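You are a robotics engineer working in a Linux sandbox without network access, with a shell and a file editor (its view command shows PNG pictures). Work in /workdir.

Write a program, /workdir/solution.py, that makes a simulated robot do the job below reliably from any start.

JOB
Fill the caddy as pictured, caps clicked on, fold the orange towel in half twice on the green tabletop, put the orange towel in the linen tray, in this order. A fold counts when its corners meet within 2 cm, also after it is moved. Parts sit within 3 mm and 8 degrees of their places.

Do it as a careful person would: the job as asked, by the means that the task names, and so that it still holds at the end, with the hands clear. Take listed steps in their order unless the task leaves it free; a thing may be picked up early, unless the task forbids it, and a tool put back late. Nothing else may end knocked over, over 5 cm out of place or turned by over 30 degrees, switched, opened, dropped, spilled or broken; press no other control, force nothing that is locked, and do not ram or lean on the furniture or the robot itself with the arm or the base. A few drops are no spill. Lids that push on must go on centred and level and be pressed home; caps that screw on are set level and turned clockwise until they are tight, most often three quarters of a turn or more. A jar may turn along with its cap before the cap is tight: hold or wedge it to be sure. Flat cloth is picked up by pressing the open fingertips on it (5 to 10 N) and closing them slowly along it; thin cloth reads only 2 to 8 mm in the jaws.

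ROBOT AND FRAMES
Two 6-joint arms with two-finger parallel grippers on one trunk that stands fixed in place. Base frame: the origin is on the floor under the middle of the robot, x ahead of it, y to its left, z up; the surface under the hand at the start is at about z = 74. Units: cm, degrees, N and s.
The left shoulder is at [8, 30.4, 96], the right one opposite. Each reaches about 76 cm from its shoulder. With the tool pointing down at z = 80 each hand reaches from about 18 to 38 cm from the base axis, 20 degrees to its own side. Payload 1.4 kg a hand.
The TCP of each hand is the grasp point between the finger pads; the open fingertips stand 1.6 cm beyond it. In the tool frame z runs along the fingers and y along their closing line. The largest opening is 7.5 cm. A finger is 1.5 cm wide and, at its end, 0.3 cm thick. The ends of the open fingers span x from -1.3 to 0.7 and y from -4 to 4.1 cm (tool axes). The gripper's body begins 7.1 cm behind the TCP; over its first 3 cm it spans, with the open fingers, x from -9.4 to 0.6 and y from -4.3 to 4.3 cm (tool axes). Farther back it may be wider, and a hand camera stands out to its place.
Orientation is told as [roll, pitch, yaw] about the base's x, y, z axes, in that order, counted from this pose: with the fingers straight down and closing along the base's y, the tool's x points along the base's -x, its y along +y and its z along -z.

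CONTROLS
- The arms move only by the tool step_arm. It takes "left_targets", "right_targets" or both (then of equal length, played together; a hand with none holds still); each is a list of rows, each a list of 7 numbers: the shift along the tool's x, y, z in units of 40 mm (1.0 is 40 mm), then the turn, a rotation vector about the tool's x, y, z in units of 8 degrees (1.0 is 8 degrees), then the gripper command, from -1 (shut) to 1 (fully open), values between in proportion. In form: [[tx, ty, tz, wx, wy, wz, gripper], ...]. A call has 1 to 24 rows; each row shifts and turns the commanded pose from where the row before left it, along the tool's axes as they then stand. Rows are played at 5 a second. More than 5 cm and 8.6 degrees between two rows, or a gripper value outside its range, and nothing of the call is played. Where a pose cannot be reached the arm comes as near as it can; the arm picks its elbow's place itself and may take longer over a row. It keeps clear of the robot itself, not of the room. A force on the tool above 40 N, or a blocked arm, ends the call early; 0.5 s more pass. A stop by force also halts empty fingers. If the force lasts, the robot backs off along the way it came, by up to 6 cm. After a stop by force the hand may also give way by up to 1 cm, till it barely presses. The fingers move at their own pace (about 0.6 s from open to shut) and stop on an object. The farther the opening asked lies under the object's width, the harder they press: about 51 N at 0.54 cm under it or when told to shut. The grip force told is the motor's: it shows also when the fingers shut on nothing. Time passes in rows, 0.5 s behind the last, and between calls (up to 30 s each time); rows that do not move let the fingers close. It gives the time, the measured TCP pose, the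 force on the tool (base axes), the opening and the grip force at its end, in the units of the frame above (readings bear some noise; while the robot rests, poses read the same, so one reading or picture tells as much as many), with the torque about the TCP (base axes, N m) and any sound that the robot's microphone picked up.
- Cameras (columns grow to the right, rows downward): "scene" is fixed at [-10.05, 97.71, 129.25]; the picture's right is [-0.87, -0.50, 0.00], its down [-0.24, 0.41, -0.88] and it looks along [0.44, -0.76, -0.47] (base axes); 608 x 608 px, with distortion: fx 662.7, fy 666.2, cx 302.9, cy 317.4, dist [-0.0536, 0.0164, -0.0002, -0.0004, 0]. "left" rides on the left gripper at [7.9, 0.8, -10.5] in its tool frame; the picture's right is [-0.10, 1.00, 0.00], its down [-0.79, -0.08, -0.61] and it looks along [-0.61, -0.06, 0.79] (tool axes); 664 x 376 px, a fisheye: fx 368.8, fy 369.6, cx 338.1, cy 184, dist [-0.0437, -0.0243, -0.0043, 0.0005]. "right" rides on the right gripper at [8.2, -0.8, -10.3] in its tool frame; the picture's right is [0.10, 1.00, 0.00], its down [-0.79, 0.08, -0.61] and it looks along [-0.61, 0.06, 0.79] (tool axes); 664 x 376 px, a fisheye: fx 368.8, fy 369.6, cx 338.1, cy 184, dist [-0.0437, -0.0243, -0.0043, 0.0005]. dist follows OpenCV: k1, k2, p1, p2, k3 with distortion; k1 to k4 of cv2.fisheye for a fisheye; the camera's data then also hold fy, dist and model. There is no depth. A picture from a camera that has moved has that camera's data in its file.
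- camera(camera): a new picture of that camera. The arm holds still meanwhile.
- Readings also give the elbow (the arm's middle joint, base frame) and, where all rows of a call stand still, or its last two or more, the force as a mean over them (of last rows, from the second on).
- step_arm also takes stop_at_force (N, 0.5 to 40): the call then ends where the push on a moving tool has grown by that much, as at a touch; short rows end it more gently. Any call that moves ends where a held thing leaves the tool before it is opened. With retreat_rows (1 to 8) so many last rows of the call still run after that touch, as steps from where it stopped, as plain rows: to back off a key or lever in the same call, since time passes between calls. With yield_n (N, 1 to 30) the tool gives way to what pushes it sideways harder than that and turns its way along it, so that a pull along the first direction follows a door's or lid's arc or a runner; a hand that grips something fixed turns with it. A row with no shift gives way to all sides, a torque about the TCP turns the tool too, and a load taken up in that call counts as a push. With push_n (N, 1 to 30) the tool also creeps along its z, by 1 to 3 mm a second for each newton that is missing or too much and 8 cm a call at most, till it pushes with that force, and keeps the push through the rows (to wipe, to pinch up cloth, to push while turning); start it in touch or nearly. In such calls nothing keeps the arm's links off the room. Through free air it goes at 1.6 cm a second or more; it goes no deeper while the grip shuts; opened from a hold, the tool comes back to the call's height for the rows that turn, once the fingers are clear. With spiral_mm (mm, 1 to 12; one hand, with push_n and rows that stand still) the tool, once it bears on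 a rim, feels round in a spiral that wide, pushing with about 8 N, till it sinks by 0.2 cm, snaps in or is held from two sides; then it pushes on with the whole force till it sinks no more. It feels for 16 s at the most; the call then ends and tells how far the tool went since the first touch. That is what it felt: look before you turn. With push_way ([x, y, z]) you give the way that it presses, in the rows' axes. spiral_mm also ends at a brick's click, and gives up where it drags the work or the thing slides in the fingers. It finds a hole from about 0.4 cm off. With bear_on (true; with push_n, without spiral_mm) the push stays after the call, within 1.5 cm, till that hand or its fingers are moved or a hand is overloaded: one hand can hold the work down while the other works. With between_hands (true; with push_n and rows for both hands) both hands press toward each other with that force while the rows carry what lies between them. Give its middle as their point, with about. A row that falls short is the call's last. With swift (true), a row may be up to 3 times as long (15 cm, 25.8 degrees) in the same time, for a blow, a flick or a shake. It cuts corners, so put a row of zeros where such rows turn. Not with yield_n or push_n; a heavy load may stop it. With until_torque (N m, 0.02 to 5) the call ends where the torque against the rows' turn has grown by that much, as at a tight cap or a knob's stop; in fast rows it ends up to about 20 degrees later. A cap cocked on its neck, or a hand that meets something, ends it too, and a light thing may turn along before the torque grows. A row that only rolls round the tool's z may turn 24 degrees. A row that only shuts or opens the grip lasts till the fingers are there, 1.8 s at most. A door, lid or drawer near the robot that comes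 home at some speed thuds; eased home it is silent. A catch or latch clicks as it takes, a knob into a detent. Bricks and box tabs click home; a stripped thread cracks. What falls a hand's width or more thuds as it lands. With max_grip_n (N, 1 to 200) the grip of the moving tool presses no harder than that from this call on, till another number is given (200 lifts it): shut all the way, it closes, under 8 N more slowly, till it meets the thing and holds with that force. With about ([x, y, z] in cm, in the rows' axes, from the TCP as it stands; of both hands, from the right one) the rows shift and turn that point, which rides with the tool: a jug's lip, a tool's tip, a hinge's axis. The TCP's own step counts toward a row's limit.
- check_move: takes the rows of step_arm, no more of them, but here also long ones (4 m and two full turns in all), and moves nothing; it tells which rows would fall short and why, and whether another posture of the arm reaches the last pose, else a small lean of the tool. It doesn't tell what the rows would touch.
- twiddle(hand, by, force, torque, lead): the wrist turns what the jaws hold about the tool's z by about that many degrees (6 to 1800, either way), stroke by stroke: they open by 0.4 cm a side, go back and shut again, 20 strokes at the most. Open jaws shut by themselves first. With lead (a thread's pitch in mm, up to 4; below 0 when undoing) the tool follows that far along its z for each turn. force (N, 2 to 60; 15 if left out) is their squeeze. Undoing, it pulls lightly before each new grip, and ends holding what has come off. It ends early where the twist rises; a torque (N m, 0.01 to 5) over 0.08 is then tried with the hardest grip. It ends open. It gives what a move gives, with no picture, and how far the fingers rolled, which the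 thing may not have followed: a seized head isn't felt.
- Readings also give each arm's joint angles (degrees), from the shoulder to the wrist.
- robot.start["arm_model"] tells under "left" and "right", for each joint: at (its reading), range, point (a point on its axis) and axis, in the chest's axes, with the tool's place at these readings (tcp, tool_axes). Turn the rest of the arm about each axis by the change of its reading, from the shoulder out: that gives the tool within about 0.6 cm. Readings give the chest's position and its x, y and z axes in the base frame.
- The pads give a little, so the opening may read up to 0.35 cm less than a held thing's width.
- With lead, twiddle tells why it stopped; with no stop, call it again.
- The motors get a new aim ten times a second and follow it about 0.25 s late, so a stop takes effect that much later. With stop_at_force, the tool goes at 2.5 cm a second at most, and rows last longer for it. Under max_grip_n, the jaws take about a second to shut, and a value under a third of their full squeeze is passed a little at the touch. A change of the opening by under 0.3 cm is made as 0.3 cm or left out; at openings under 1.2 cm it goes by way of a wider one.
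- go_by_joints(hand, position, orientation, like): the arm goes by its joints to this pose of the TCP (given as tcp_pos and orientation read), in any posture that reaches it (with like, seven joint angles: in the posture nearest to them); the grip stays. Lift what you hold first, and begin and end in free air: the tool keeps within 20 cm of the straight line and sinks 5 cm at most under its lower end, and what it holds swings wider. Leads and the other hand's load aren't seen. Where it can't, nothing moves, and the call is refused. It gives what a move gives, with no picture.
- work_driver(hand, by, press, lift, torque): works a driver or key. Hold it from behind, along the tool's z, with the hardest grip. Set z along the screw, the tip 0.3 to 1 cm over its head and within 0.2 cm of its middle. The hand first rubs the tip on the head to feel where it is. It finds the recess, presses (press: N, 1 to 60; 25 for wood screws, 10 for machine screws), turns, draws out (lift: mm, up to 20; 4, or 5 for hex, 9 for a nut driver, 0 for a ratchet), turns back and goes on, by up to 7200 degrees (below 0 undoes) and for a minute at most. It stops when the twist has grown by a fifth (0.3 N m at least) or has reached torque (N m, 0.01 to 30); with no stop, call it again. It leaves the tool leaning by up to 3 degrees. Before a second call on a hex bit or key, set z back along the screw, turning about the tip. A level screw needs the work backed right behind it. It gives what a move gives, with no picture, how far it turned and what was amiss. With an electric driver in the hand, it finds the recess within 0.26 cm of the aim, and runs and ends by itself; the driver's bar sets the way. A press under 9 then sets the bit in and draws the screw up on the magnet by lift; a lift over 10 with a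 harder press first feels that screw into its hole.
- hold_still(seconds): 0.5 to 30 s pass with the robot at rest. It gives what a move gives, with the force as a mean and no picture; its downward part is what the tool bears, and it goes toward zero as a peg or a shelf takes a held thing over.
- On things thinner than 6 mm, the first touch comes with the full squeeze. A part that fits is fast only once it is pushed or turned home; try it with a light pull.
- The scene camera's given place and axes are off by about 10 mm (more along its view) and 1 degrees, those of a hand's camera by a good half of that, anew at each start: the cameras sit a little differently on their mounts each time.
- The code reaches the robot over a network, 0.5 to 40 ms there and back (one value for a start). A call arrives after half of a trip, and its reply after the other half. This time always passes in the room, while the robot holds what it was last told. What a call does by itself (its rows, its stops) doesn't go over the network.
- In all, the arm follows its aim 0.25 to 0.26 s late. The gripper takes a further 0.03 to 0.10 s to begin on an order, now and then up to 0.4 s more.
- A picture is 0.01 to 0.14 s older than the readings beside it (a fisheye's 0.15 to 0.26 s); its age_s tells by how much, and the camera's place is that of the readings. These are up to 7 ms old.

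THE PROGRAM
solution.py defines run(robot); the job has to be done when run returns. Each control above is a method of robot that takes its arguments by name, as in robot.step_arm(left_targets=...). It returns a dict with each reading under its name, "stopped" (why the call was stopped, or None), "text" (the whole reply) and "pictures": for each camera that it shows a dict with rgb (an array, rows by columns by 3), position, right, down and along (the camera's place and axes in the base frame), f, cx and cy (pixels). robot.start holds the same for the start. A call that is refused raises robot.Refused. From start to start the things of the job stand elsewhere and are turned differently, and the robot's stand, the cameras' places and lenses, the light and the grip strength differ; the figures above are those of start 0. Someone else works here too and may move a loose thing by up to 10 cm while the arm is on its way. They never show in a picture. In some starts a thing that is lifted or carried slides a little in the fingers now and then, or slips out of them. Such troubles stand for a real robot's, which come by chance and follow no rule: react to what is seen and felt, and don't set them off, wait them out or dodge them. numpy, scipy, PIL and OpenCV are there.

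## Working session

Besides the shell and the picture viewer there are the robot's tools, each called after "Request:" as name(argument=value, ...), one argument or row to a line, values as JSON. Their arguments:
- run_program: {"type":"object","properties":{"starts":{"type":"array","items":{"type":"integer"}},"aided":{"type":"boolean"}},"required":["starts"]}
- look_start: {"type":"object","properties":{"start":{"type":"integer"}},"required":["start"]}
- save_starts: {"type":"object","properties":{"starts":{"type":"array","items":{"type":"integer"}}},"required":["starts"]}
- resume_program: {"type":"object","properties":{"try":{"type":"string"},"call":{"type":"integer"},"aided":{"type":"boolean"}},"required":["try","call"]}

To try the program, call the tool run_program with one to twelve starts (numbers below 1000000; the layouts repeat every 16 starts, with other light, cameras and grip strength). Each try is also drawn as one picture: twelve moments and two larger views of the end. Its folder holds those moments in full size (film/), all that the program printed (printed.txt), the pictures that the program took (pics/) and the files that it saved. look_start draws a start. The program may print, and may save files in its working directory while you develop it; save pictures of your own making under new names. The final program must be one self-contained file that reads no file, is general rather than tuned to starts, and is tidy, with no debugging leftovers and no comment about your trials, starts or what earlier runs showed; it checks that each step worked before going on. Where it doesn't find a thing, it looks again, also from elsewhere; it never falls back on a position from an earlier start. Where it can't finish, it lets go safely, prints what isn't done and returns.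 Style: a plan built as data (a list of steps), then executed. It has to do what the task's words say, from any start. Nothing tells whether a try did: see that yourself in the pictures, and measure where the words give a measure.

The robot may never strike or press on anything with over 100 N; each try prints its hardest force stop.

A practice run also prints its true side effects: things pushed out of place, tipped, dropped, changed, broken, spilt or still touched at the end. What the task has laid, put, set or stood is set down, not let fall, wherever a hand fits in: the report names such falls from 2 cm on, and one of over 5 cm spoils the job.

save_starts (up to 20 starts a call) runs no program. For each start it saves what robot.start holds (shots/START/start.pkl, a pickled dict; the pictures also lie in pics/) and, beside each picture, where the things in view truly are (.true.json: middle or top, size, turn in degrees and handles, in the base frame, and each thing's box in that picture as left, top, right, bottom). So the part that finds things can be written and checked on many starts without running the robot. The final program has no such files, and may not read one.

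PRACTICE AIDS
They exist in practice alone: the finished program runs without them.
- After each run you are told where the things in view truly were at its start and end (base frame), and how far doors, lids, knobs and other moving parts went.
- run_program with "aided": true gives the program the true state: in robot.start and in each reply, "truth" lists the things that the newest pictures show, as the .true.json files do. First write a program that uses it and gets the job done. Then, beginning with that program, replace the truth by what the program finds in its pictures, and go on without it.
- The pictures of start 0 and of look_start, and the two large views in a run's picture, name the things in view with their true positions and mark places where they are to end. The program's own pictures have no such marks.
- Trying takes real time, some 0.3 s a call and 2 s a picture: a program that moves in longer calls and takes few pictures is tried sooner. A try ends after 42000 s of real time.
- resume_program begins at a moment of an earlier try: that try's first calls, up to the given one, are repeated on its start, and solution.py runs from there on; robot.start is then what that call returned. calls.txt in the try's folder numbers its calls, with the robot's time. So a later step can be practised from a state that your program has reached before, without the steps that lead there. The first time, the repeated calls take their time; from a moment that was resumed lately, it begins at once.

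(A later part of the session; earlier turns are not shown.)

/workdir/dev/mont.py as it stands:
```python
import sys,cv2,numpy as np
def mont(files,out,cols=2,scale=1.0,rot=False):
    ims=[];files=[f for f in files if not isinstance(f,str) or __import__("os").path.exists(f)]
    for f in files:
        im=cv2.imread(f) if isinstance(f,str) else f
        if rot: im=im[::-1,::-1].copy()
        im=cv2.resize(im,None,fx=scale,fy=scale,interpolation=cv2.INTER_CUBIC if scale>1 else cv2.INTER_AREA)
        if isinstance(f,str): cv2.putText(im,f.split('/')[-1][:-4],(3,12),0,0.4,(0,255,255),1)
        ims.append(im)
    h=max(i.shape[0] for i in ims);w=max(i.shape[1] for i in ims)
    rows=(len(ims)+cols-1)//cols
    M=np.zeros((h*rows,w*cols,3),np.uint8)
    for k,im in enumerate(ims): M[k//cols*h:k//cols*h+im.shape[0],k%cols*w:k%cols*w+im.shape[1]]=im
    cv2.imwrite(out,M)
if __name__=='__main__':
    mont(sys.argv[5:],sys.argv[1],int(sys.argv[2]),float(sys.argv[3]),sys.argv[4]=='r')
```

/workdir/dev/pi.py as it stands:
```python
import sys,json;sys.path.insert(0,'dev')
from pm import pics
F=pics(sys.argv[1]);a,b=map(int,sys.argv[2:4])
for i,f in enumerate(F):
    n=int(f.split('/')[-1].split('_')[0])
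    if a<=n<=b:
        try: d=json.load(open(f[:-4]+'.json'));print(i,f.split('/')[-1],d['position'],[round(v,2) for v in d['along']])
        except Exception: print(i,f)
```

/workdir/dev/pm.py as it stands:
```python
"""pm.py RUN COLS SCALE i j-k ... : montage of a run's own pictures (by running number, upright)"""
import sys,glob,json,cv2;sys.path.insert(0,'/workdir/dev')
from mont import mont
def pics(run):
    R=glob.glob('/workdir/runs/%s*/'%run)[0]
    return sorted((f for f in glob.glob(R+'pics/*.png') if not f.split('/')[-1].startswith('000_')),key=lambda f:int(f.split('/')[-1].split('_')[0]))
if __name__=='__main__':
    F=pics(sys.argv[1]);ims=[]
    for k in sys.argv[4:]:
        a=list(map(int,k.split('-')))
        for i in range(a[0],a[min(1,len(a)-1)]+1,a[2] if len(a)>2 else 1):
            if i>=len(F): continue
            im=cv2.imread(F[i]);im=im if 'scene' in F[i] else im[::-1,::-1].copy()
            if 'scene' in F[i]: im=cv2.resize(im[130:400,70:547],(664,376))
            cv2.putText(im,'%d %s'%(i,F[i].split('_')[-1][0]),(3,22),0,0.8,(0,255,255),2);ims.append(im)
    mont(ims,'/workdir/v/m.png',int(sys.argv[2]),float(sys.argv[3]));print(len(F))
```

Request:
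run_program(
  starts=[137,138,139,140,141,142,143,144,145,146,147,148],
)

```text
start 137: the program ran to its end; ended at 1187 s after 668 calls; force stops 0; side effects: none; picture: runs/101_start137/film.png
truly, at the start (base frame, cm): shampoo bottle middle [40.2, 43.5, 79.1], turned 6.0 degrees; shower gel bottle middle [48.3, 29.9, 79.1], turned -89.0 degrees; conditioner bottle middle [35.6, 6.2, 79.1], turned -2.0 degrees; tooth mug middle [32.8, 23.7, 77.5], turned -169.0 degrees; guest soap middle [33.2, 34.1, 75.1], turned 139.0 degrees; small nail brush middle [60.2, 14.0, 75.2], turned -20.0 degrees; shower coin middle [41.4, 9.9, 75.8], turned -120.0 degrees; blue bottle cap middle [33.7, 46.8, 75.0], turned -160.0 degrees; green bottle cap middle [60.0, 48.8, 75.0], turned 14.0 degrees; pink bottle cap middle [41.3, 49.5, 75.0], turned -52.0 degrees; orange towel middle [52.8, -15.2, 76.1], its own corners [[53.4, -9.4, 74.2], [59.2, -24.7, 74.3], [51.0, -27.8, 75.4], [49.1, -2.6, 74.3]], 25% lying open; green tabletop top [62.0, -6.0, 74.0], turned 90.0 degrees; kit basket top [53.8, -43.5, 74.4], turned -77.0 degrees; token holder middle [41.6, 9.8, 74.7], turned -120.0 degrees; shower caddy middle [60.0, 31.5, 75.7], turned -90.0 degrees
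truly, at the end (base frame, cm): shampoo bottle middle [63.3, 38.7, 79.9], turned 6.0 degrees; shower gel bottle middle [63.2, 32.5, 79.9], turned -91.0 degrees; conditioner bottle middle [63.3, 26.3, 79.9], turned 13.0 degrees; tooth mug middle [57.0, 39.3, 78.3], turned -177.0 degrees; guest soap middle [56.8, 33.3, 75.9], turned 90.0 degrees; small nail brush middle [56.8, 26.4, 76.1], turned 90.0 degrees; shower coin middle [63.1, 21.9, 76.1], turned -90.0 degrees; blue bottle cap middle [63.3, 38.7, 84.9], turned 176.0 degrees; green bottle cap middle [63.2, 32.5, 84.9], turned 0.0 degrees; pink bottle cap middle [63.3, 26.3, 84.9], turned -73.0 degrees; orange towel middle [52.7, -43.8, 75.6], its own corners [[40.0, -39.2, 74.7], [40.3, -38.5, 76.5], [39.1, -39.7, 76.0], [39.6, -39.7, 75.4]], 27% lying open; green tabletop top [62.0, -6.0, 74.0], turned 90.0 degrees; kit basket top [53.8, -43.5, 74.4], turned -78.0 degrees; linen tray middle [53.8, -43.5, 76.2], turned -78.0 degrees; shower caddy middle [60.0, 31.5, 75.7], turned -90.0 degrees; token holder middle [41.2, 10.3, 74.7], turned -120.0 degrees
brush: stopped in row 7 (left hand): the held thing left the tool; the commanded pose is now the measured one
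seat the brush: the brush is not to be found
seat the brush: the brush is not to be found
mug: the left hand cannot reach [58.6 38.4 84.7]
Not done: seat the brush

start 138: the program ran to its end; ended at 962 s after 561 calls; force stops 0; side effects: none; picture: runs/101_start138/film.png
truly, at the start (base frame, cm): shampoo bottle middle [43.6, 15.9, 79.1], turned 150.0 degrees; shower gel bottle middle [36.1, 39.2, 79.1], turned -68.0 degrees; conditioner bottle middle [34.0, 21.7, 79.1], turned -30.0 degrees; tooth mug middle [47.8, 49.6, 77.5], turned -149.0 degrees; guest soap middle [46.0, 39.0, 75.1], turned -144.0 degrees; small nail brush middle [35.3, 49.8, 75.2], turned 8.0 degrees; shower coin middle [34.3, 15.4, 75.8], turned -91.0 degrees; blue bottle cap middle [47.1, 59.6, 75.0], turned -149.0 degrees; green bottle cap middle [44.7, 29.3, 75.0], turned -167.0 degrees; pink bottle cap middle [43.6, 9.5, 75.0], turned -109.0 degrees; orange towel middle [48.4, -9.9, 76.1], its own corners [[48.3, -4.1, 74.2], [55.8, -18.6, 74.3], [48.0, -22.6, 75.4], [42.1, 5.3, 74.3]], 26% lying open; green tabletop top [62.0, -1.0, 74.0], turned 90.0 degrees; kit basket top [56.3, -45.9, 74.4], turned -81.0 degrees; token holder middle [34.5, 15.4, 74.7], turned -91.0 degrees; shower caddy middle [60.0, 36.5, 75.7], turned -90.0 degrees
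truly, at the end (base frame, cm): shampoo bottle middle [63.1, 43.7, 79.9], turned 169.0 degrees; shower gel bottle middle [63.1, 37.5, 79.9], turned -72.0 degrees; conditioner bottle middle [63.2, 31.3, 79.9], turned -18.0 degrees; tooth mug middle [56.8, 44.3, 78.3], turned -159.0 degrees; guest soap middle [56.7, 38.2, 75.9], turned -89.0 degrees; small nail brush middle [56.7, 31.5, 76.1], turned 91.0 degrees; shower coin middle [63.2, 26.9, 76.1], turned -89.0 degrees; blue bottle cap middle [63.1, 43.7, 84.9], turned -158.0 degrees; green bottle cap middle [63.1, 37.5, 84.9], turned -158.0 degrees; pink bottle cap middle [63.2, 31.3, 84.9], turned -98.0 degrees; orange towel middle [55.7, -46.1, 75.6], its own corners [[42.9, -40.5, 75.7], [42.7, -40.6, 76.4], [43.8, -40.2, 76.8], [43.5, -40.3, 75.1]], 26% lying open; green tabletop top [62.0, -1.0, 74.0], turned 90.0 degrees; kit basket top [55.9, -46.2, 74.4], turned -82.0 degrees; linen tray middle [55.9, -46.2, 76.2], turned -82.0 degrees; token holder middle [33.8, 15.6, 74.7], turned -92.0 degrees; shower caddy middle [59.8, 36.5, 75.7], turned -89.0 degrees
All done.

start 139: the program ran to its end; ended at 2133 s after 967 calls; force stops 0; side effects: kit blue on the floor; picture: runs/101_start139/film.png
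truly, at the start (base frame, cm): shampoo bottle middle [29.7, 26.1, 79.1], turned -4.0 degrees; shower gel bottle middle [32.7, 52.2, 79.1], turned -79.0 degrees; conditioner bottle middle [52.4, 46.7, 79.1], turned 102.0 degrees; tooth mug middle [40.4, 32.0, 77.5], turned 98.0 degrees; guest soap middle [35.5, 42.6, 75.1], turned 121.0 degrees; small nail brush middle [43.9, 22.9, 75.2], turned -88.0 degrees; shower coin middle [52.4, 10.1, 75.8], turned -71.0 degrees; blue bottle cap middle [59.1, 8.7, 75.0], turned -83.0 degrees; green bottle cap middle [45.1, 10.2, 75.0], turned -35.0 degrees; pink bottle cap middle [31.9, 33.2, 75.0], turned -118.0 degrees; orange towel middle [47.4, -17.3, 76.1], its own corners [[45.8, -11.8, 74.2], [56.9, -23.9, 74.3], [50.2, -29.9, 75.2], [38.7, -7.2, 74.3]], 26% lying open; green tabletop top [62.0, -6.0, 74.0], turned 90.0 degrees; kit basket top [51.8, -49.9, 74.4], turned -101.0 degrees; token holder middle [52.6, 10.1, 74.7], turned -71.0 degrees
truly, at the end (base frame, cm): shampoo bottle middle [22.0, 16.2, 1.9], turned -117.0 degrees; shower gel bottle middle [63.2, 32.5, 79.9], turned -98.0 degrees; conditioner bottle middle [63.3, 26.3, 79.9], turned 64.0 degrees; tooth mug middle [56.9, 39.3, 78.3], turned 110.0 degrees; guest soap middle [56.8, 33.2, 75.9], turned 90.0 degrees; small nail brush middle [56.7, 26.5, 76.1], turned -91.0 degrees; shower coin middle [63.1, 21.8, 76.1], turned -90.0 degrees; blue bottle cap middle [59.1, 8.7, 75.0], turned -83.0 degrees; green bottle cap middle [63.2, 32.5, 84.9], turned -15.0 degrees; pink bottle cap middle [63.3, 26.3, 84.9], turned -160.0 degrees; orange towel middle [50.9, -49.6, 75.6], its own corners [[41.2, -39.9, 74.7], [40.9, -41.0, 76.5], [41.1, -40.4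, 75.9], [39.9, -40.7, 75.8]], 27% lying open; green tabletop top [62.0, -6.0, 74.0], turned 90.0 degrees; kit basket top [51.3, -49.8, 74.4], turned -102.0 degrees; linen tray middle [51.3, -49.8, 76.2], turned -102.0 degrees; shower caddy middle [59.9, 31.5, 75.7], turned -90.0 degrees
blue bottle: it does not go in
blue bottle: it does not show where it was
seat the blue bottle: the blue bottle is not to be found
seat the blue bottle: the blue bottle is not to be found
pink bottle: stopped in row 4 (left hand): the held thing left the tool; the commanded pose is now the measured one
pink bottle: it does not show where it was
pink bottle: it has been moved
pink bottle: it has been moved
pink bottle: it has been moved
pink bottle: it has been moved
pink bottle: it has been moved
pink bottle: it has been moved
pink bottle: it has been moved
pink bottle: it has been moved
seat the pink bottle: the pink bottle would not go into its place
seat the blue cap: the blue bottle is not in its place
seat the blue cap: the blue bottle is not in its place
Not done: seat the blue bottle; seat the blue cap

start 140: the program ran to its end; ended at 1247 s after 640 calls; force stops 0; side effects: none; picture: runs/101_start140/film.png
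truly, at the start (base frame, cm): shampoo bottle middle [28.2, -6.1, 79.1], turned 131.0 degrees; shower gel bottle middle [21.8, 31.4, 79.1], turned -20.0 degrees; conditioner bottle middle [22.7, 44.1, 79.1], turned -147.0 degrees; tooth mug middle [35.7, 23.8, 77.5], turned 44.0 degrees; guest soap middle [30.1, 35.9, 75.1], turned -178.0 degrees; small nail brush middle [37.3, -1.3, 75.2], turned 174.0 degrees; shower coin middle [46.7, 1.6, 75.8], turned -109.0 degrees; blue bottle cap middle [22.4, 23.8, 75.0], turned -30.0 degrees; green bottle cap middle [24.7, 17.0, 75.0], turned -99.0 degrees; pink bottle cap middle [53.0, 41.3, 75.0], turned 118.0 degrees; orange towel middle [40.5, -23.9, 76.1], its own corners [[37.6, -18.9, 74.2], [50.9, -28.2, 74.3], [46.0, -35.7, 75.1], [27.9, -13.4, 74.3]], 26% lying open; green tabletop top [52.0, -16.0, 74.0], turned 90.0 degrees; kit basket top [46.3, -58.1, 74.4], turned -71.0 degrees; token holder middle [46.9, 1.5, 74.7], turned -109.0 degrees; shower caddy middle [50.0, 21.5, 75.7], turned -90.0 degrees
truly, at the end (base frame, cm): shampoo bottle middle [53.3, 28.7, 79.9], turned 164.0 degrees; shower gel bottle middle [53.2, 22.5, 79.9], turned 29.0 degrees; conditioner bottle middle [53.3, 16.3, 79.9], turned -168.0 degrees; tooth mug middle [47.0, 29.3, 78.3], turned 50.0 degrees; guest soap middle [46.8, 23.2, 76.3], turned 88.0 degrees; small nail brush middle [46.9, 16.5, 76.1], turned -90.0 degrees; shower coin middle [53.2, 11.8, 76.1], turned -90.0 degrees; blue bottle cap middle [53.3, 28.7, 84.9], turned 59.0 degrees; green bottle cap middle [53.2, 22.5, 84.9], turned -47.0 degrees; pink bottle cap middle [53.3, 16.3, 84.9], turned 98.0 degrees; orange towel middle [45.1, -57.3, 75.6], its own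 corners [[31.6, -53.8, 75.6], [31.6, -53.2, 76.4], [32.7, -52.5, 76.8], [32.5, -53.3, 75.0]], 27% lying open; green tabletop top [52.0, -16.0, 74.0], turned 90.0 degrees; kit basket top [46.0, -58.5, 74.4], turned -73.0 degrees; linen tray middle [46.0, -58.5, 76.2], turned -73.0 degrees; shower caddy middle [50.0, 21.5, 75.7], turned -90.0 degrees
green bottle: it does not show where it was
green bottle: it does not show where it was
green bottle: it has been moved
green bottle: it does not show where it was
green bottle: it does not show where it was
soap: stopped in row 1 (left hand): the held thing left the tool; the commanded pose is now the measured one
seat the soap: the soap is not to be found
seat the soap: the soap is not to be found
Not done: seat the soap

start 141: the program ran to its end; ended at 2244 s after 1218 calls; force stops 0; side effects: none; picture: runs/101_start141/film.png
truly, at the start (base frame, cm): shampoo bottle middle [37.0, 59.0, 79.1], turned 76.0 degrees; shower gel bottle middle [47.1, 9.5, 79.1], turned -134.0 degrees; conditioner bottle middle [37.0, 51.1, 79.1], turned -163.0 degrees; tooth mug middle [36.3, 10.5, 77.5], turned -70.0 degrees; guest soap middle [37.2, 33.3, 75.1], turned -106.0 degrees; small nail brush middle [45.2, 51.9, 75.2], turned -83.0 degrees; shower coin middle [38.3, 24.5, 75.8], turned -57.0 degrees; blue bottle cap middle [26.8, 36.3, 75.0], turned -127.0 degrees; green bottle cap middle [29.9, 29.5, 75.0], turned 172.0 degrees; pink bottle cap middle [33.9, 45.2, 75.0], turned -31.0 degrees; orange towel middle [49.5, -11.0, 76.0], its own corners [[45.7, -6.5, 74.2], [60.5, -13.2, 74.3], [57.0, -21.7, 74.6], [37.1, -4.6, 74.3]], 26% lying open; green tabletop top [57.0, -1.0, 74.0],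 turned 90.0 degrees; kit basket top [43.4, -33.0, 74.4], turned -92.0 degrees; token holder middle [38.5, 24.6, 74.7], turned -57.0 degrees; linen tray middle [43.4, -33.0, 76.2], turned -92.0 degrees
truly, at the end (base frame, cm): shampoo bottle middle [58.2, 43.8, 79.9], turned 58.0 degrees; shower gel bottle middle [58.2, 37.6, 79.9], turned -111.0 degrees; conditioner bottle middle [58.3, 31.4, 79.9], turned 175.0 degrees; tooth mug middle [51.9, 44.3, 78.3], turned -40.0 degrees; guest soap middle [51.7, 38.3, 75.9], turned -89.0 degrees; small nail brush middle [51.8, 31.5, 76.1], turned -89.0 degrees; shower coin middle [58.2, 26.9, 76.1], turned -90.0 degrees; blue bottle cap middle [58.2, 43.8, 84.9], turned -180.0 degrees; green bottle cap middle [58.2, 37.6, 84.9], turned -149.0 degrees; pink bottle cap middle [58.3, 31.4, 84.9], turned -53.0 degrees; orange towel middle [42.7, -32.3, 75.6], its own corners [[32.7, -23.6, 76.6], [31.5, -24.4, 74.9], [31.2, -24.5, 75.5], [31.2, -24.5, 76.1]], 27% lying open; green tabletop top [57.0, -1.0, 74.0], turned 90.0 degrees; kit basket top [43.1, -33.2, 74.4], turned -92.0 degrees; linen tray middle [43.1, -33.2, 76.2], turned -92.0 degrees; token holder middle [37.9, 24.5, 74.7], turned -58.0 degrees; shower caddy middle [54.9, 36.5, 75.7], turned -90.0 degrees
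blue bottle: it has been moved
see that its corners meet: the towel's edges do not meet
fold the towel again: the towel does not lie folded
All done.

start 142: the program ran to its end; ended at 943 s after 542 calls; force stops 0; side effects: none; picture: runs/101_start142/film.png
truly, at the start (base frame, cm): shampoo bottle middle [21.0, 9.4, 79.1], turned -25.0 degrees; shower gel bottle middle [34.8, 35.1, 79.1], turned -176.0 degrees; conditioner bottle middle [28.2, 45.8, 79.1], turned 91.0 degrees; tooth mug middle [43.0, 56.7, 77.5], turned -165.0 degrees; guest soap middle [26.1, 33.6, 75.1], turned -32.0 degrees; small nail brush middle [27.0, 23.9, 75.2], turned -105.0 degrees; shower coin middle [27.5, 15.0, 75.8], turned -54.0 degrees; blue bottle cap middle [23.1, 54.5, 75.0], turned 53.0 degrees; green bottle cap middle [27.1, 39.9, 75.0], turned 134.0 degrees; pink bottle cap middle [34.9, 26.1, 75.0], turned 161.0 degrees; orange towel middle [45.5, -6.3, 76.1], its own corners [[43.7, -0.8, 74.2], [54.9, -12.7, 74.3], [48.3, -18.8, 75.2], [37.2, 3.9, 74.3]], 26% lying open; green tabletop top [47.0, -1.0, 74.0], turned 90.0 degrees; kit basket top [42.3, -44.5, 74.4], turned -66.0 degrees; token holder middle [27.7, 15.1, 74.7], turned -54.0 degrees; shower caddy middle [45.0, 36.5, 75.7], turned -90.0 degrees; leaflet middle [67.3, 34.0, 87.3], turned -85.0 degrees
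truly, at the end (base frame, cm): shampoo bottle middle [48.3, 43.8, 79.9], turned 27.0 degrees; shower gel bottle middle [48.3, 37.5, 79.9], turned -178.0 degrees; conditioner bottle middle [48.2, 31.3, 79.9], turned 74.0 degrees; tooth mug middle [42.0, 44.3, 78.3], turned -173.0 degrees; guest soap middle [41.8, 38.3, 75.9], turned 90.0 degrees; small nail brush middle [41.8, 31.5, 76.1], turned -90.0 degrees; shower coin middle [48.4, 26.8, 76.1], turned -90.0 degrees; blue bottle cap middle [48.3, 43.8, 84.9], turned 43.0 degrees; green bottle cap middle [48.3, 37.5, 84.9], turned 133.0 degrees; pink bottle cap middle [48.2, 31.3, 84.9], turned 161.0 degrees; orange towel middle [41.5, -44.7, 75.6], its own corners [[28.1, -42.7, 74.7], [28.4, -43.5, 76.6], [27.8, -43.6, 75.9], [27.4, -43.6, 75.4]], 27% lying open; green tabletop top [47.0, -1.0, 74.0], turned 90.0 degrees; kit basket top [42.1, -44.6, 74.4], turned -67.0 degrees; linen tray middle [42.1, -44.6, 76.2], turned -67.0 degrees; shower caddy middle [45.0, 36.5, 75.7], turned -90.0 degrees; token holder middle [27.8, 15.1, 74.7], turned -54.0 degrees
blue bottle: it does not show where it was
blue bottle: it does not show where it was
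blue bottle: the arm did not follow
All done.

start 143: the program ran to its end; ended at 3369 s after 1775 calls; force stops 0; side effects: none; picture: runs/101_start143/film.png
truly, at the start (base frame, cm): shampoo bottle middle [39.3, 37.6, 79.1], turned -32.0 degrees; shower gel bottle middle [27.0, 47.1, 79.1], turned 113.0 degrees; conditioner bottle middle [40.3, 49.6, 79.1], turned -78.0 degrees; tooth mug middle [30.5, 37.0, 77.5], turned -167.0 degrees; guest soap middle [26.8, 3.6, 75.1], turned -59.0 degrees; small nail brush middle [25.6, 23.9, 75.2], turned -86.0 degrees; shower coin middle [37.3, 20.4, 75.8], turned -89.0 degrees; blue bottle cap middle [28.8, 12.5, 75.0], turned 46.0 degrees; green bottle cap middle [51.6, 3.2, 75.0], turned 12.0 degrees; pink bottle cap middle [36.2, 13.8, 75.0], turned 152.0 degrees; orange towel middle [44.2, -14.5, 76.1], its own corners [[42.1, -9.2, 74.2], [54.1, -20.2, 74.3], [48.1, -26.5, 75.5], [35.1, -5.1, 74.3]], 25% lying open; green tabletop top [52.0, -6.0, 74.0], turned 90.0 degrees; kit basket top [50.1, -52.0, 74.4], turned -100.0 degrees; token holder middle [37.5, 20.4, 74.7], turned -89.0 degrees; shower caddy middle [50.0, 31.5, 75.7], turned -90.0 degrees
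truly, at the end (base frame, cm): shampoo bottle middle [53.3, 38.7, 79.9], turned -30.0 degrees; shower gel bottle middle [53.3, 32.5, 79.9], turned 102.0 degrees; conditioner bottle middle [53.3, 26.3, 79.9], turned -99.0 degrees; tooth mug middle [46.9, 39.3, 78.3], turned -178.0 degrees; guest soap middle [46.8, 33.3, 75.9], turned 90.0 degrees; small nail brush middle [46.8, 26.5, 76.1], turned -90.0 degrees; shower coin middle [53.2, 21.9, 76.1], turned -90.0 degrees; blue bottle cap middle [53.3, 38.7, 84.9], turned 101.0 degrees; green bottle cap middle [53.3, 32.5, 84.9], turned 32.0 degrees; pink bottle cap middle [53.3, 26.3, 84.9], turned 172.0 degrees; orange towel middle [49.4, -52.1, 75.6], its own corners [[39.5, -42.7, 74.8], [39.6, -43.1, 76.6], [39.0, -43.1, 76.1], [38.9, -42.8, 75.5]], 26% lying open; green tabletop top [52.0, -6.0, 74.0], turned 90.0 degrees; kit basket top [49.8, -52.2, 74.4], turned -101.0 degrees; shower caddy middle [49.9, 31.5, 75.7], turned -90.0 degrees; linen tray middle [49.8, -52.2, 76.2], turned -101.0 degrees; token holder middle [37.4, 20.5, 74.7], turned -89.0 degrees
soap: it sits askew
brush: it does not show where it was
see that its corners meet: the towel's edges do not meet
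see that its corners meet: the towel's edges do not meet
see that it lies folded: the towel's edges do not meet
spread the towel: the towel does not show
spread the towel: the right hand gets no hold of the towel
see that its corners meet: the towel's edges do not meet
All done.

start 144: the program ran to its end; ended at 1078 s after 626 calls; force stops 0; side effects: none; picture: runs/101_start144/film.png
truly, at the start (base frame, cm): shampoo bottle middle [19.2, 56.8, 79.1], turned -134.0 degrees; shower gel bottle middle [36.9, 20.3, 79.1], turned 151.0 degrees; conditioner bottle middle [21.8, 31.2, 79.1], turned 36.0 degrees; tooth mug middle [19.0, 41.0, 77.5], turned -3.0 degrees; guest soap middle [34.1, 50.4, 75.1], turned -88.0 degrees; small nail brush middle [27.1, 49.6, 75.2], turned 32.0 degrees; shower coin middle [28.3, 24.3, 75.8], turned -100.0 degrees; blue bottle cap middle [29.1, 12.2, 75.0], turned 49.0 degrees; green bottle cap middle [44.3, 18.5, 75.0], turned 83.0 degrees; pink bottle cap middle [27.5, 37.0, 75.0], turned 96.0 degrees; orange towel middle [40.3, -12.3, 76.0], its own corners [[39.9, -6.4, 74.2], [48.2, -20.5, 74.3], [40.5, -25.2, 75.0], [33.3, 2.5, 74.3]], 26% lying open; green tabletop top [47.0, -1.0, 74.0], turned 90.0 degrees; kit basket top [37.0, -36.2, 74.4], turned -98.0 degrees; linen tray middle [37.0, -36.2, 76.2], turned -98.0 degrees; token holder middle [28.5, 24.2, 74.7], turned -100.0 degrees; shower caddy middle [45.0, 36.5, 75.7], turned -90.0 degrees
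truly, at the end (base frame, cm): shampoo bottle middle [48.2, 43.7, 79.9], turned -165.0 degrees; shower gel bottle middle [48.3, 37.5, 79.9], turned 171.0 degrees; conditioner bottle middle [48.3, 31.3, 79.9], turned 74.0 degrees; tooth mug middle [41.9, 44.2, 78.3], turned 110.0 degrees; guest soap middle [41.8, 38.2, 75.9], turned -89.0 degrees; small nail brush middle [41.8, 31.5, 76.1], turned 89.0 degrees; shower coin middle [48.2, 26.8, 76.1], turned -90.0 degrees; blue bottle cap middle [48.2, 43.7, 84.9], turned 110.0 degrees; green bottle cap middle [48.3, 37.5, 84.9], turned 104.0 degrees; pink bottle cap middle [48.3, 31.3, 84.9], turned 87.0 degrees; orange towel middle [36.5, -35.5, 75.6], its own corners [[25.6, -26.7, 75.4], [25.7, -26.3, 75.9], [27.0, -26.1, 76.5], [26.4, -26.4, 75.0]], 26% lying open; green tabletop top [47.0, -1.0, 74.0], turned 90.0 degrees; kit basket top [37.0, -36.2, 74.4], turned -98.0 degrees; linen tray middle [37.0, -36.2, 76.2], turned -98.0 degrees; shower caddy middle [45.0, 36.5, 75.7], turned -90.0 degrees; token holder middle [28.3, 24.5, 74.7], turned -100.0 degrees
mug: it does not show where it was
All done.

start 145: the program ran to its end; ended at 2857 s after 1499 calls; force stops 0; side effects: none; picture: runs/101_start145/film.png
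truly, at the start (base frame, cm): shampoo bottle middle [27.7, 36.4, 79.1], turned -49.0 degrees; shower gel bottle middle [40.7, 53.7, 79.1], turned 42.0 degrees; conditioner bottle middle [29.2, 44.8, 79.1], turned -96.0 degrees; tooth mug middle [33.3, 10.9, 77.5], turned 109.0 degrees; guest soap middle [22.0, 43.4, 75.1], turned -174.0 degrees; small nail brush middle [29.0, 56.2, 75.2], turned 31.0 degrees; shower coin middle [32.6, 27.6, 75.8], turned -115.0 degrees; blue bottle cap middle [22.4, 11.2, 75.0], turned 5.0 degrees; green bottle cap middle [38.9, 43.5, 75.0], turned 108.0 degrees; pink bottle cap middle [54.0, 18.7, 75.0], turned -25.0 degrees; orange towel middle [41.3, -12.2, 76.1], its own corners [[37.8, -7.5, 74.2], [52.2, -15.1, 74.3], [48.3, -23.4, 74.8], [29.3, -4.9, 74.3]], 26% lying open; green tabletop top [52.0, -1.0, 74.0], turned 90.0 degrees; kit basket top [41.0, -38.6, 74.4], turned -108.0 degrees; token holder middle [32.8, 27.5, 74.7], turned -115.0 degrees; shower caddy middle [50.0, 36.5, 75.7], turned -90.0 degrees; leaflet middle [73.2, 32.5, 87.3], turned -85.0 degrees
truly, at the end (base frame, cm): shampoo bottle middle [53.2, 43.7, 79.9], turned -44.0 degrees; shower gel bottle middle [53.3, 37.5, 79.9], turned 30.0 degrees; conditioner bottle middle [53.2, 31.3, 79.9], turned -106.0 degrees; tooth mug middle [46.9, 44.3, 78.3], turned 138.0 degrees; guest soap middle [46.8, 38.2, 75.9], turned -90.0 degrees; small nail brush middle [46.8, 31.5, 76.1], turned 91.0 degrees; shower coin middle [53.4, 26.8, 76.1], turned -90.0 degrees; blue bottle cap middle [53.2, 43.7, 84.9], turned -27.0 degrees; green bottle cap middle [53.3, 37.5, 84.9], turned 109.0 degrees; pink bottle cap middle [53.2, 31.3, 84.9], turned -25.0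 degrees; orange towel middle [40.2, -38.2, 75.6], its own corners [[32.0, -27.9, 76.6], [31.4, -27.9, 74.8], [31.0, -28.0, 75.4], [30.5, -27.6, 76.2]], 27% lying open; green tabletop top [52.0, -1.0, 74.0], turned 90.0 degrees; kit basket top [40.6, -38.5, 74.4], turned -109.0 degrees; linen tray middle [40.6, -38.5, 76.2], turned -109.0 degrees; token holder middle [32.4, 27.9, 74.7], turned -116.0 degrees; shower caddy middle [49.9, 36.5, 75.7], turned -90.0 degrees
see that its corners meet: the towel's edges do not meet
see that it lies folded: the towel's edges do not meet
see that it lies folded: the towel's edges do not meet
spread the towel: the right hand gets no hold of the towel
spread the towel: the right hand gets no hold of the towel
All done.

start 146: the program ran to its end; ended at 1790 s after 944 calls; force stops 0; side effects: none; picture: runs/101_start146/film.png
truly, at the start (base frame, cm): shampoo bottle middle [30.0, 36.7, 79.1], turned -24.0 degrees; shower gel bottle middle [41.6, -1.2, 79.1], turned 56.0 degrees; conditioner bottle middle [23.8, 22.1, 79.1], turned -7.0 degrees; tooth mug middle [32.0, 49.7, 77.5], turned -137.0 degrees; guest soap middle [34.2, 7.7, 75.1], turned 158.0 degrees; small nail brush middle [37.7, 32.1, 75.2], turned 124.0 degrees; shower coin middle [45.4, 11.8, 75.8], turned -110.0 degrees; blue bottle cap middle [33.5, 42.7, 75.0], turned -45.0 degrees; green bottle cap middle [35.9, 16.7, 75.0], turned -14.0 degrees; pink bottle cap middle [27.6, 28.6, 75.0], turned 55.0 degrees; orange towel middle [43.0, -15.5, 76.2], its own corners [[39.0, -11.4, 74.2], [54.1, -17.4, 74.3], [50.9, -25.7, 75.2], [30.7, -9.9, 74.3]], 25% lying open; green tabletop top [52.0, -11.0, 74.0], turned 90.0 degrees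; kit basket top [50.5, -45.3, 74.4], turned -84.0 degrees; token holder middle [45.6, 11.7, 74.7], turned -110.0 degrees; shower caddy middle [50.0, 26.5, 75.7], turned -90.0 degrees; leaflet middle [70.8, 21.8, 87.3], turned -82.0 degrees
truly, at the end (base frame, cm): shampoo bottle middle [53.2, 33.7, 79.9], turned -31.0 degrees; shower gel bottle middle [53.3, 27.5, 79.9], turned 138.0 degrees; conditioner bottle middle [53.3, 21.3, 79.9], turned -2.0 degrees; tooth mug middle [47.0, 34.3, 78.3], turned -157.0 degrees; guest soap middle [46.8, 28.3, 75.9], turned -90.0 degrees; small nail brush middle [46.8, 21.5, 76.1], turned 90.0 degrees; shower coin middle [53.4, 16.8, 76.1], turned -90.0 degrees; blue bottle cap middle [53.2, 33.7, 84.9], turned -64.0 degrees; green bottle cap middle [53.3, 27.5, 84.9], turned -3.0 degrees; pink bottle cap middle [53.3, 21.3, 84.9], turned 95.0 degrees; orange towel middle [49.7, -45.8, 75.6], its own corners [[37.4, -38.9, 75.4], [37.4, -39.0, 76.0], [38.5, -38.9, 76.9], [38.2, -38.8, 74.8]], 26% lying open; green tabletop top [52.0, -11.0, 74.0], turned 90.0 degrees; kit basket top [49.7, -45.3, 74.4], turned -86.0 degrees; linen tray middle [49.7, -45.3, 76.2], turned -86.0 degrees; shower caddy middle [50.0, 26.5, 75.7], turned -90.0 degrees; token holder middle [45.3, 12.2, 74.7], turned -110.0 degrees
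All done.

start 147: the program ran to its end; ended at 1414 s after 780 calls; force stops 0; side effects: none; picture: runs/101_start147/film.png
truly, at the start (base frame, cm): shampoo bottle middle [37.7, 28.3, 79.1], turned 106.0 degrees; shower gel bottle middle [30.6, 25.3, 79.1], turned -142.0 degrees; conditioner bottle middle [23.1, 5.9, 79.1], turned -79.0 degrees; tooth mug middle [50.5, 47.9, 77.5], turned 121.0 degrees; guest soap middle [30.7, 37.0, 75.1], turned -88.0 degrees; small nail brush middle [21.4, 41.3, 75.2], turned -54.0 degrees; shower coin middle [31.2, 18.2, 75.8], turned -92.0 degrees; blue bottle cap middle [21.6, 31.5, 75.0], turned -120.0 degrees; green bottle cap middle [22.4, 26.7, 75.0], turned 0.0 degrees; pink bottle cap middle [32.9, 11.2, 75.0], turned -81.0 degrees; orange towel middle [49.4, -18.9, 76.1], its own corners [[45.7, -14.4, 74.2], [60.3, -21.5, 74.3], [56.8, -29.7, 74.9], [37.4, -12.3, 74.3]], 25% lying open; green tabletop top [52.0, -11.0, 74.0], turned 90.0 degrees; kit basket top [37.2, -47.9, 74.4], turned -92.0 degrees; token holder middle [31.4, 18.2, 74.7], turned -92.0 degrees; shower caddy middle [50.0, 26.5, 75.7], turned -90.0 degrees; leaflet middle [69.6, 19.9, 87.3], turned -85.0 degrees
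truly, at the end (base frame, cm): shampoo bottle middle [53.2, 33.7, 79.9], turned 107.0 degrees; shower gel bottle middle [53.3, 27.5, 79.9], turned -134.0 degrees; conditioner bottle middle [53.2, 21.3, 79.9], turned -48.0 degrees; tooth mug middle [46.9, 34.3, 78.3], turned 111.0 degrees; guest soap middle [46.8, 28.3, 75.9], turned -89.0 degrees; small nail brush middle [46.7, 21.4, 76.1], turned -90.0 degrees; shower coin middle [53.4, 16.9, 76.1], turned -90.0 degrees; blue bottle cap middle [53.2, 33.7, 84.9], turned 100.0 degrees; green bottle cap middle [53.3, 27.5, 84.9], turned 91.0 degrees; pink bottle cap middle [53.2, 21.3, 84.9], turned -71.0 degrees; orange towel middle [36.0, -48.5, 75.6], its own corners [[24.4, -41.1, 74.8], [24.8, -41.9, 77.0], [23.5, -42.4, 76.1], [23.8, -41.6, 75.8]], 26% lying open; green tabletop top [52.0, -11.0, 74.0], turned 90.0 degrees; kit basket top [36.7, -47.8, 74.4], turned -93.0 degrees; linen tray middle [36.7, -47.8, 76.2], turned -93.0 degrees; token holder middle [31.0, 18.4, 74.7], turned -92.0 degrees; shower caddy middle [49.9, 26.5, 75.7], turned -90.0 degrees
brush: the arm did not follow
see that its corners meet: the towel's edges do not meet
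spread the towel: the towel does not show
All done.

start 148: the program ran to its end; ended at 4102 s after 2057 calls; force stops 0; side effects: none; picture: runs/101_start148/film.png
truly, at the start (base frame, cm): shampoo bottle middle [27.8, 17.7, 79.1], turned 49.0 degrees; shower gel bottle middle [33.2, 44.6, 79.1], turned -77.0 degrees; conditioner bottle middle [30.1, 26.5, 79.1], turned -146.0 degrees; tooth mug middle [29.7, 38.2, 77.5], turned -1.0 degrees; guest soap middle [31.7, 8.3, 75.1], turned 63.0 degrees; small nail brush middle [45.9, 48.0, 75.2], turned 119.0 degrees; shower coin middle [50.6, 10.3, 75.8], turned -77.0 degrees; blue bottle cap middle [47.5, 15.9, 75.0], turned -74.0 degrees; green bottle cap middle [40.4, 38.8, 75.0], turned 72.0 degrees; pink bottle cap middle [36.2, 20.1, 75.0], turned 7.0 degrees; orange towel middle [44.5, -6.0, 76.1], its own corners [[42.2, -0.8, 74.2], [54.1, -11.9, 74.3], [48.3, -18.4, 74.7], [35.1, 3.6, 74.3]], 25% lying open; green tabletop top [57.0, -6.0, 74.0], turned 90.0 degrees; kit basket top [50.6, -46.2, 74.4], turned -71.0 degrees; token holder middle [50.8, 10.3, 74.7], turned -77.0 degrees; shower caddy middle [55.0, 31.5, 75.7], turned -90.0 degrees
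truly, at the end (base frame, cm): shampoo bottle middle [58.1, 38.8, 79.9], turned 82.0 degrees; shower gel bottle middle [58.1, 32.5, 79.9], turned -95.0 degrees; conditioner bottle middle [58.3, 26.3, 79.9], turned -145.0 degrees; tooth mug middle [51.8, 39.2, 78.3], turned -10.0 degrees; guest soap middle [51.7, 33.2, 75.9], turned 91.0 degrees; small nail brush middle [51.8, 26.5, 76.1], turned 91.0 degrees; shower coin middle [58.4, 21.8, 76.1], turned -89.0 degrees; blue bottle cap middle [58.1, 38.8, 84.9], turned -53.0 degrees; green bottle cap middle [58.1, 32.5, 84.9], turned 61.0 degrees; pink bottle cap middle [58.3, 26.3, 84.9], turned 17.0 degrees; orange towel middle [50.4, -45.8, 75.6], its own corners [[38.0, -40.9, 74.7], [38.0, -41.1, 77.2], [37.8, -40.3, 75.8], [37.3, -41.7, 75.6]], 27% lying open; green tabletop top [57.0, -6.0, 74.0], turned 90.0 degrees; kit basket top [50.2, -46.6, 74.4], turned -72.0 degrees; linen tray middle [50.2, -46.6, 76.2], turned -72.0 degrees; shower caddy middle [54.9, 31.5, 75.7], turned -89.0 degrees
soap: stopped in row 19 (left hand): the held thing left the tool; the commanded pose is now the measured one
seat the soap: the soap is not to be found
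seat the soap: the soap is not to be found
see that it lies folded: the towel's edges do not meet
spread the towel: the towel does not show
spread the towel: the right hand gets no hold of the towel
see that it lies folded: the towel's edges do not meet
spread the towel: the towel does not show
see that it lies folded: the towel's edges do not meet
spread the towel: the right hand gets no hold of the towel
see that its corners meet: the towel's edges do not meet
fold the towel once: the towel's corners do not lie flat
Not done: seat the soap
```

```bash
cd /workdir; python3 dev/pi.py 101_start139 0 110; sed -n 1,110p runs/101_start139/calls.txt | awk '{printf "%s:%s:%s  ",$1,$2,substr($4,1,4)}'; python3 dev/pm.py 101_start139 4 0.6 3-22
```

```text
0 007_left.png [28.35, 28.69, 106.48] [0.62, -0.07, -0.78]
1 010_left.png [14.84, 47.27, 108.0] [0.65, -0.03, -0.76]
2 012_left.png [15.63, 13.67, 107.82] [0.64, -0.09, -0.77]
3 013_scene.png [-60.86, 142.11, 147.64] [0.58, -0.74, -0.34]
4 015_left.png [15.89, 44.84, 99.19] [0.77, 0.31, -0.56]
5 018_left.png [16.39, 41.63, 95.98] [0.57, -0.7, -0.42]
6 020_left.png [22.21, 35.47, 92.63] [0.55, -0.72, -0.42]
7 022_left.png [21.59, 34.79, 87.17] [0.6, -0.68, -0.41]
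8 027_left.png [21.31, 34.78, 89.85] [0.61, -0.68, -0.41]
9 030_left.png [51.67, 37.31, 93.47] [0.91, 0.1, -0.4]
10 032_left.png [50.82, 38.0, 90.28] [0.97, 0.11, -0.21]
11 036_left.png [53.28, 38.07, 90.31] [0.95, 0.11, -0.3]
12 039_left.png [50.66, 38.14, 90.32] [0.97, 0.1, -0.22]
13 043_left.png [52.86, 37.94, 90.51] [0.95, 0.11, -0.3]
14 047_left.png [50.34, 38.08, 90.26] [0.97, 0.1, -0.21]
15 050_left.png [53.1, 38.15, 90.1] [0.95, 0.11, -0.29]
16 054_left.png [50.17, 38.08, 90.34] [0.97, 0.1, -0.22]
17 058_left.png [52.82, 38.04, 90.25] [0.95, 0.11, -0.29]
18 061_left.png [50.18, 37.55, 90.28] [0.97, 0.1, -0.22]
19 065_left.png [52.67, 37.97, 90.3] [0.95, 0.1, -0.3]
20 069_left.png [50.11, 38.11, 90.28] [0.97, 0.1, -0.22]
21 072_left.png [52.57, 38.14, 90.18] [0.95, 0.1, -0.3]
22 076_left.png [48.37, 38.29, 88.93] [0.94, 0.11, -0.32]
23 080_left.png [50.52, 38.38, 88.58] [0.9, 0.11, -0.43]
24 084_left.png [20.34, 34.91, 90.36] [0.58, -0.67, -0.46]
25 090_left.png [15.52, 9.72, 95.72] [0.62, 0.63, -0.47]
26 093_left.png [18.5, 26.75, 100.81] [0.67, -0.13, -0.73]
27 094_scene.png [-60.86, 142.11, 147.64] [0.58, -0.74, -0.34]
28 096_left.png [37.16, 13.44, 99.16] [0.77, -0.26, -0.59]
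29 099_left.png [28.47, 28.58, 105.55] [0.64, -0.06, -0.76]
30 101_left.png [14.47, 47.2, 107.75] [0.65, -0.03, -0.76]
31 104_left.png [15.65, 14.09, 107.88] [0.62, -0.09, -0.78]
32 106_left.png [28.26, 32.9, 107.81] [0.19, 0.6, -0.77]
33 110_left.png [28.31, 29.41, 107.49] [0.2, -0.61, -0.77]
1:0.8:go_b  2:3.8:step  3:4.5:go_b  4:5.2:go_b  5:7.8:step  6:7.8:came  7:12.8:step  8:12.8:came  9:16.1:step  10:16.1:came  11:16.9:came  12:20.1:step  13:20.1:came  14:25.7:step  15:25.7:came  16:28.1:step  17:28.1:came  18:30.6:step  19:30.6:came  20:31.7:step  21:34.7:step  22:36.7:step  23:36.7:came  24:41.6:step  25:41.6:came  26:43.8:step  27:43.8:came  28:45.6:step  29:48.5:step  30:48.5:came  31:50.1:step  32:51.9:step  33:51.9:came  34:53.6:step  35:56.6:step  36:56.6:came  37:57.9:step  38:59.6:step  39:59.6:came  40:61.4:step  41:64.3:step  42:64.3:came  43:66.0:step  44:67.7:step  45:67.7:came  46:69.5:step  47:72.5:step  48:72.5:came  49:74.0:step  50:75.8:step  51:75.8:came  52:77.5:step  53:80.5:step  54:80.5:came  55:81.8:step  56:83.5:step  57:83.5:came  58:85.5:step  59:88.4:step  60:88.4:came  61:89.8:step  62:91.9:step  63:91.9:came  64:93.7:step  65:96.6:step  66:96.6:came  67:98.6:step  68:103.2:step  69:103.2:came  70:105.6:step  71:107.1:step  72:108.6:step  73:114.5:step  74:114.5:came  75:115.9:step  76:119.4:step  77:119.4:came  78:121.1:came  79:124.1:step  80:124.1:came  81:130.4:step  82:130.4:came  83:135.6:step  84:135.6:came  85:140.5:step  86:140.5:came  87:146.2:step  88:146.2:came  89:153.6:step  90:154.5:step  91:154.5:came  92:160.5:step  93:160.6:came  94:166.7:step  95:166.7:came  96:175.9:step  97:175.9:came  98:181.1:step  99:181.1:came  100:187.1:step  101:187.1:came  102:193.3:step  103:193.3:came  104:198.4:step  105:200.8:step  106:200.8:came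  107:203.8:came  108:206.2:step  109:206.2:came  110:211.4:step  265
```

View /workdir/v/m.png

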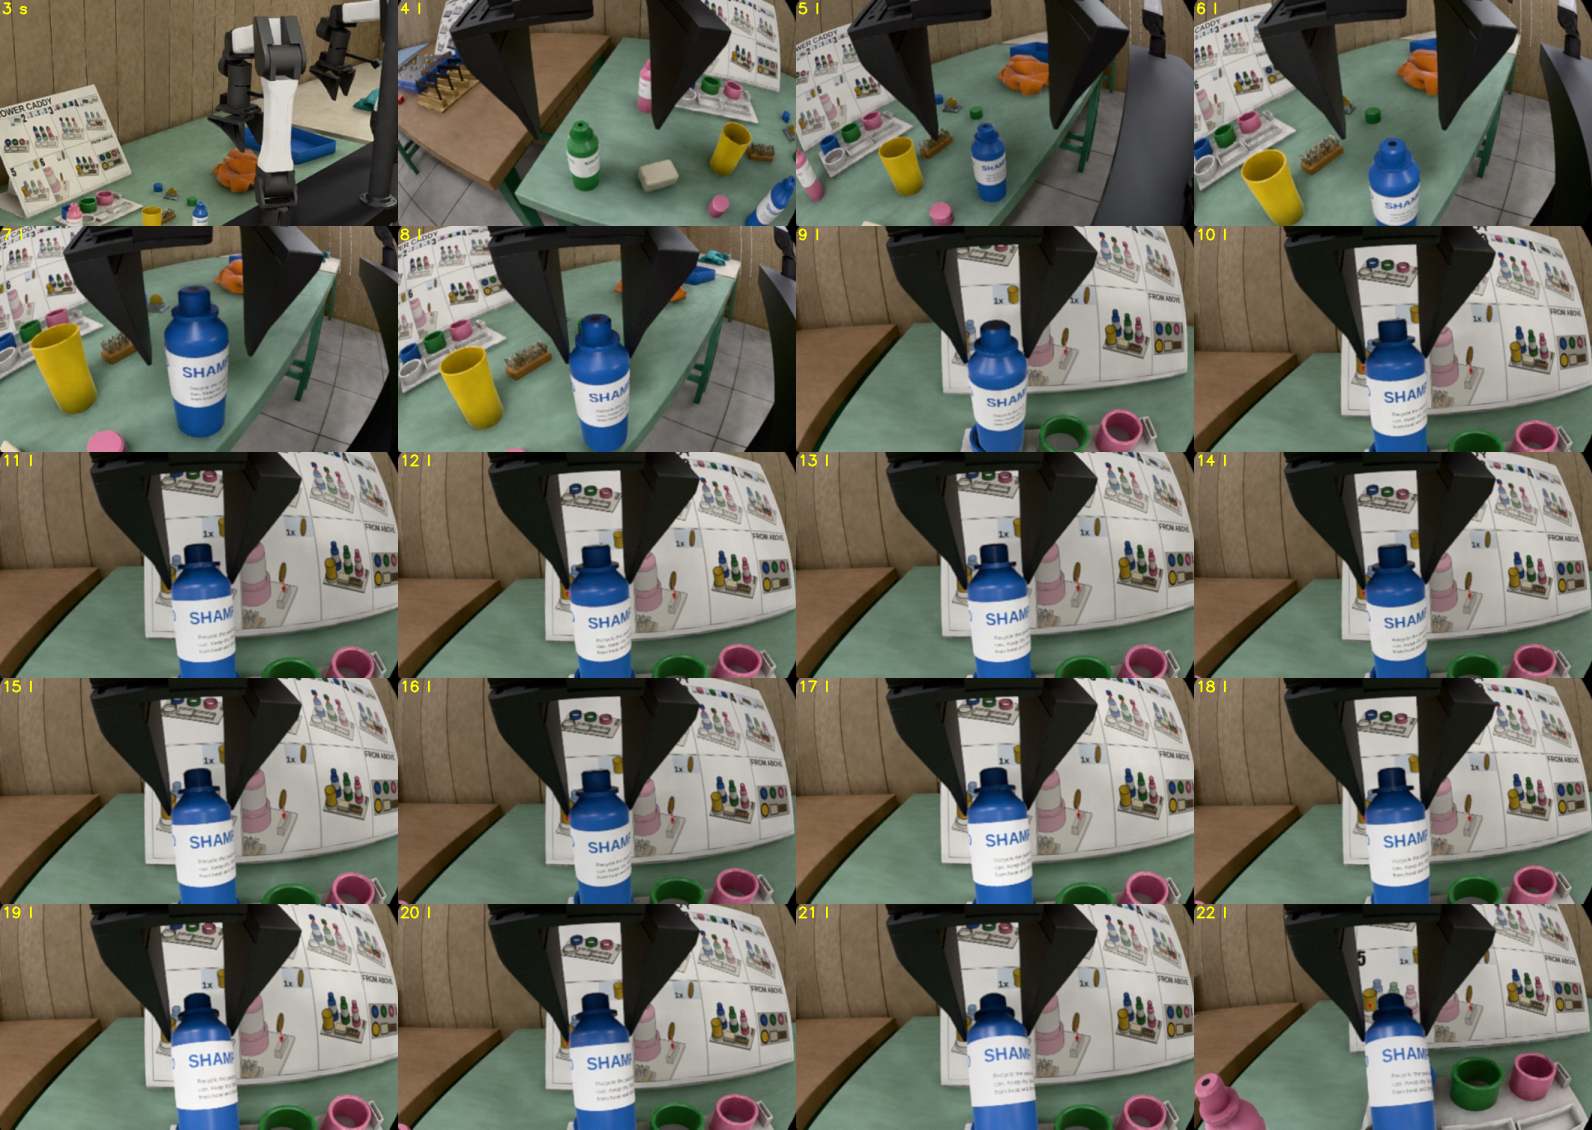

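```bash
cd /workdir && python3 dev/pm.py 101_start139 3 0.8 8 9 10 21-26
```

```text
265
```

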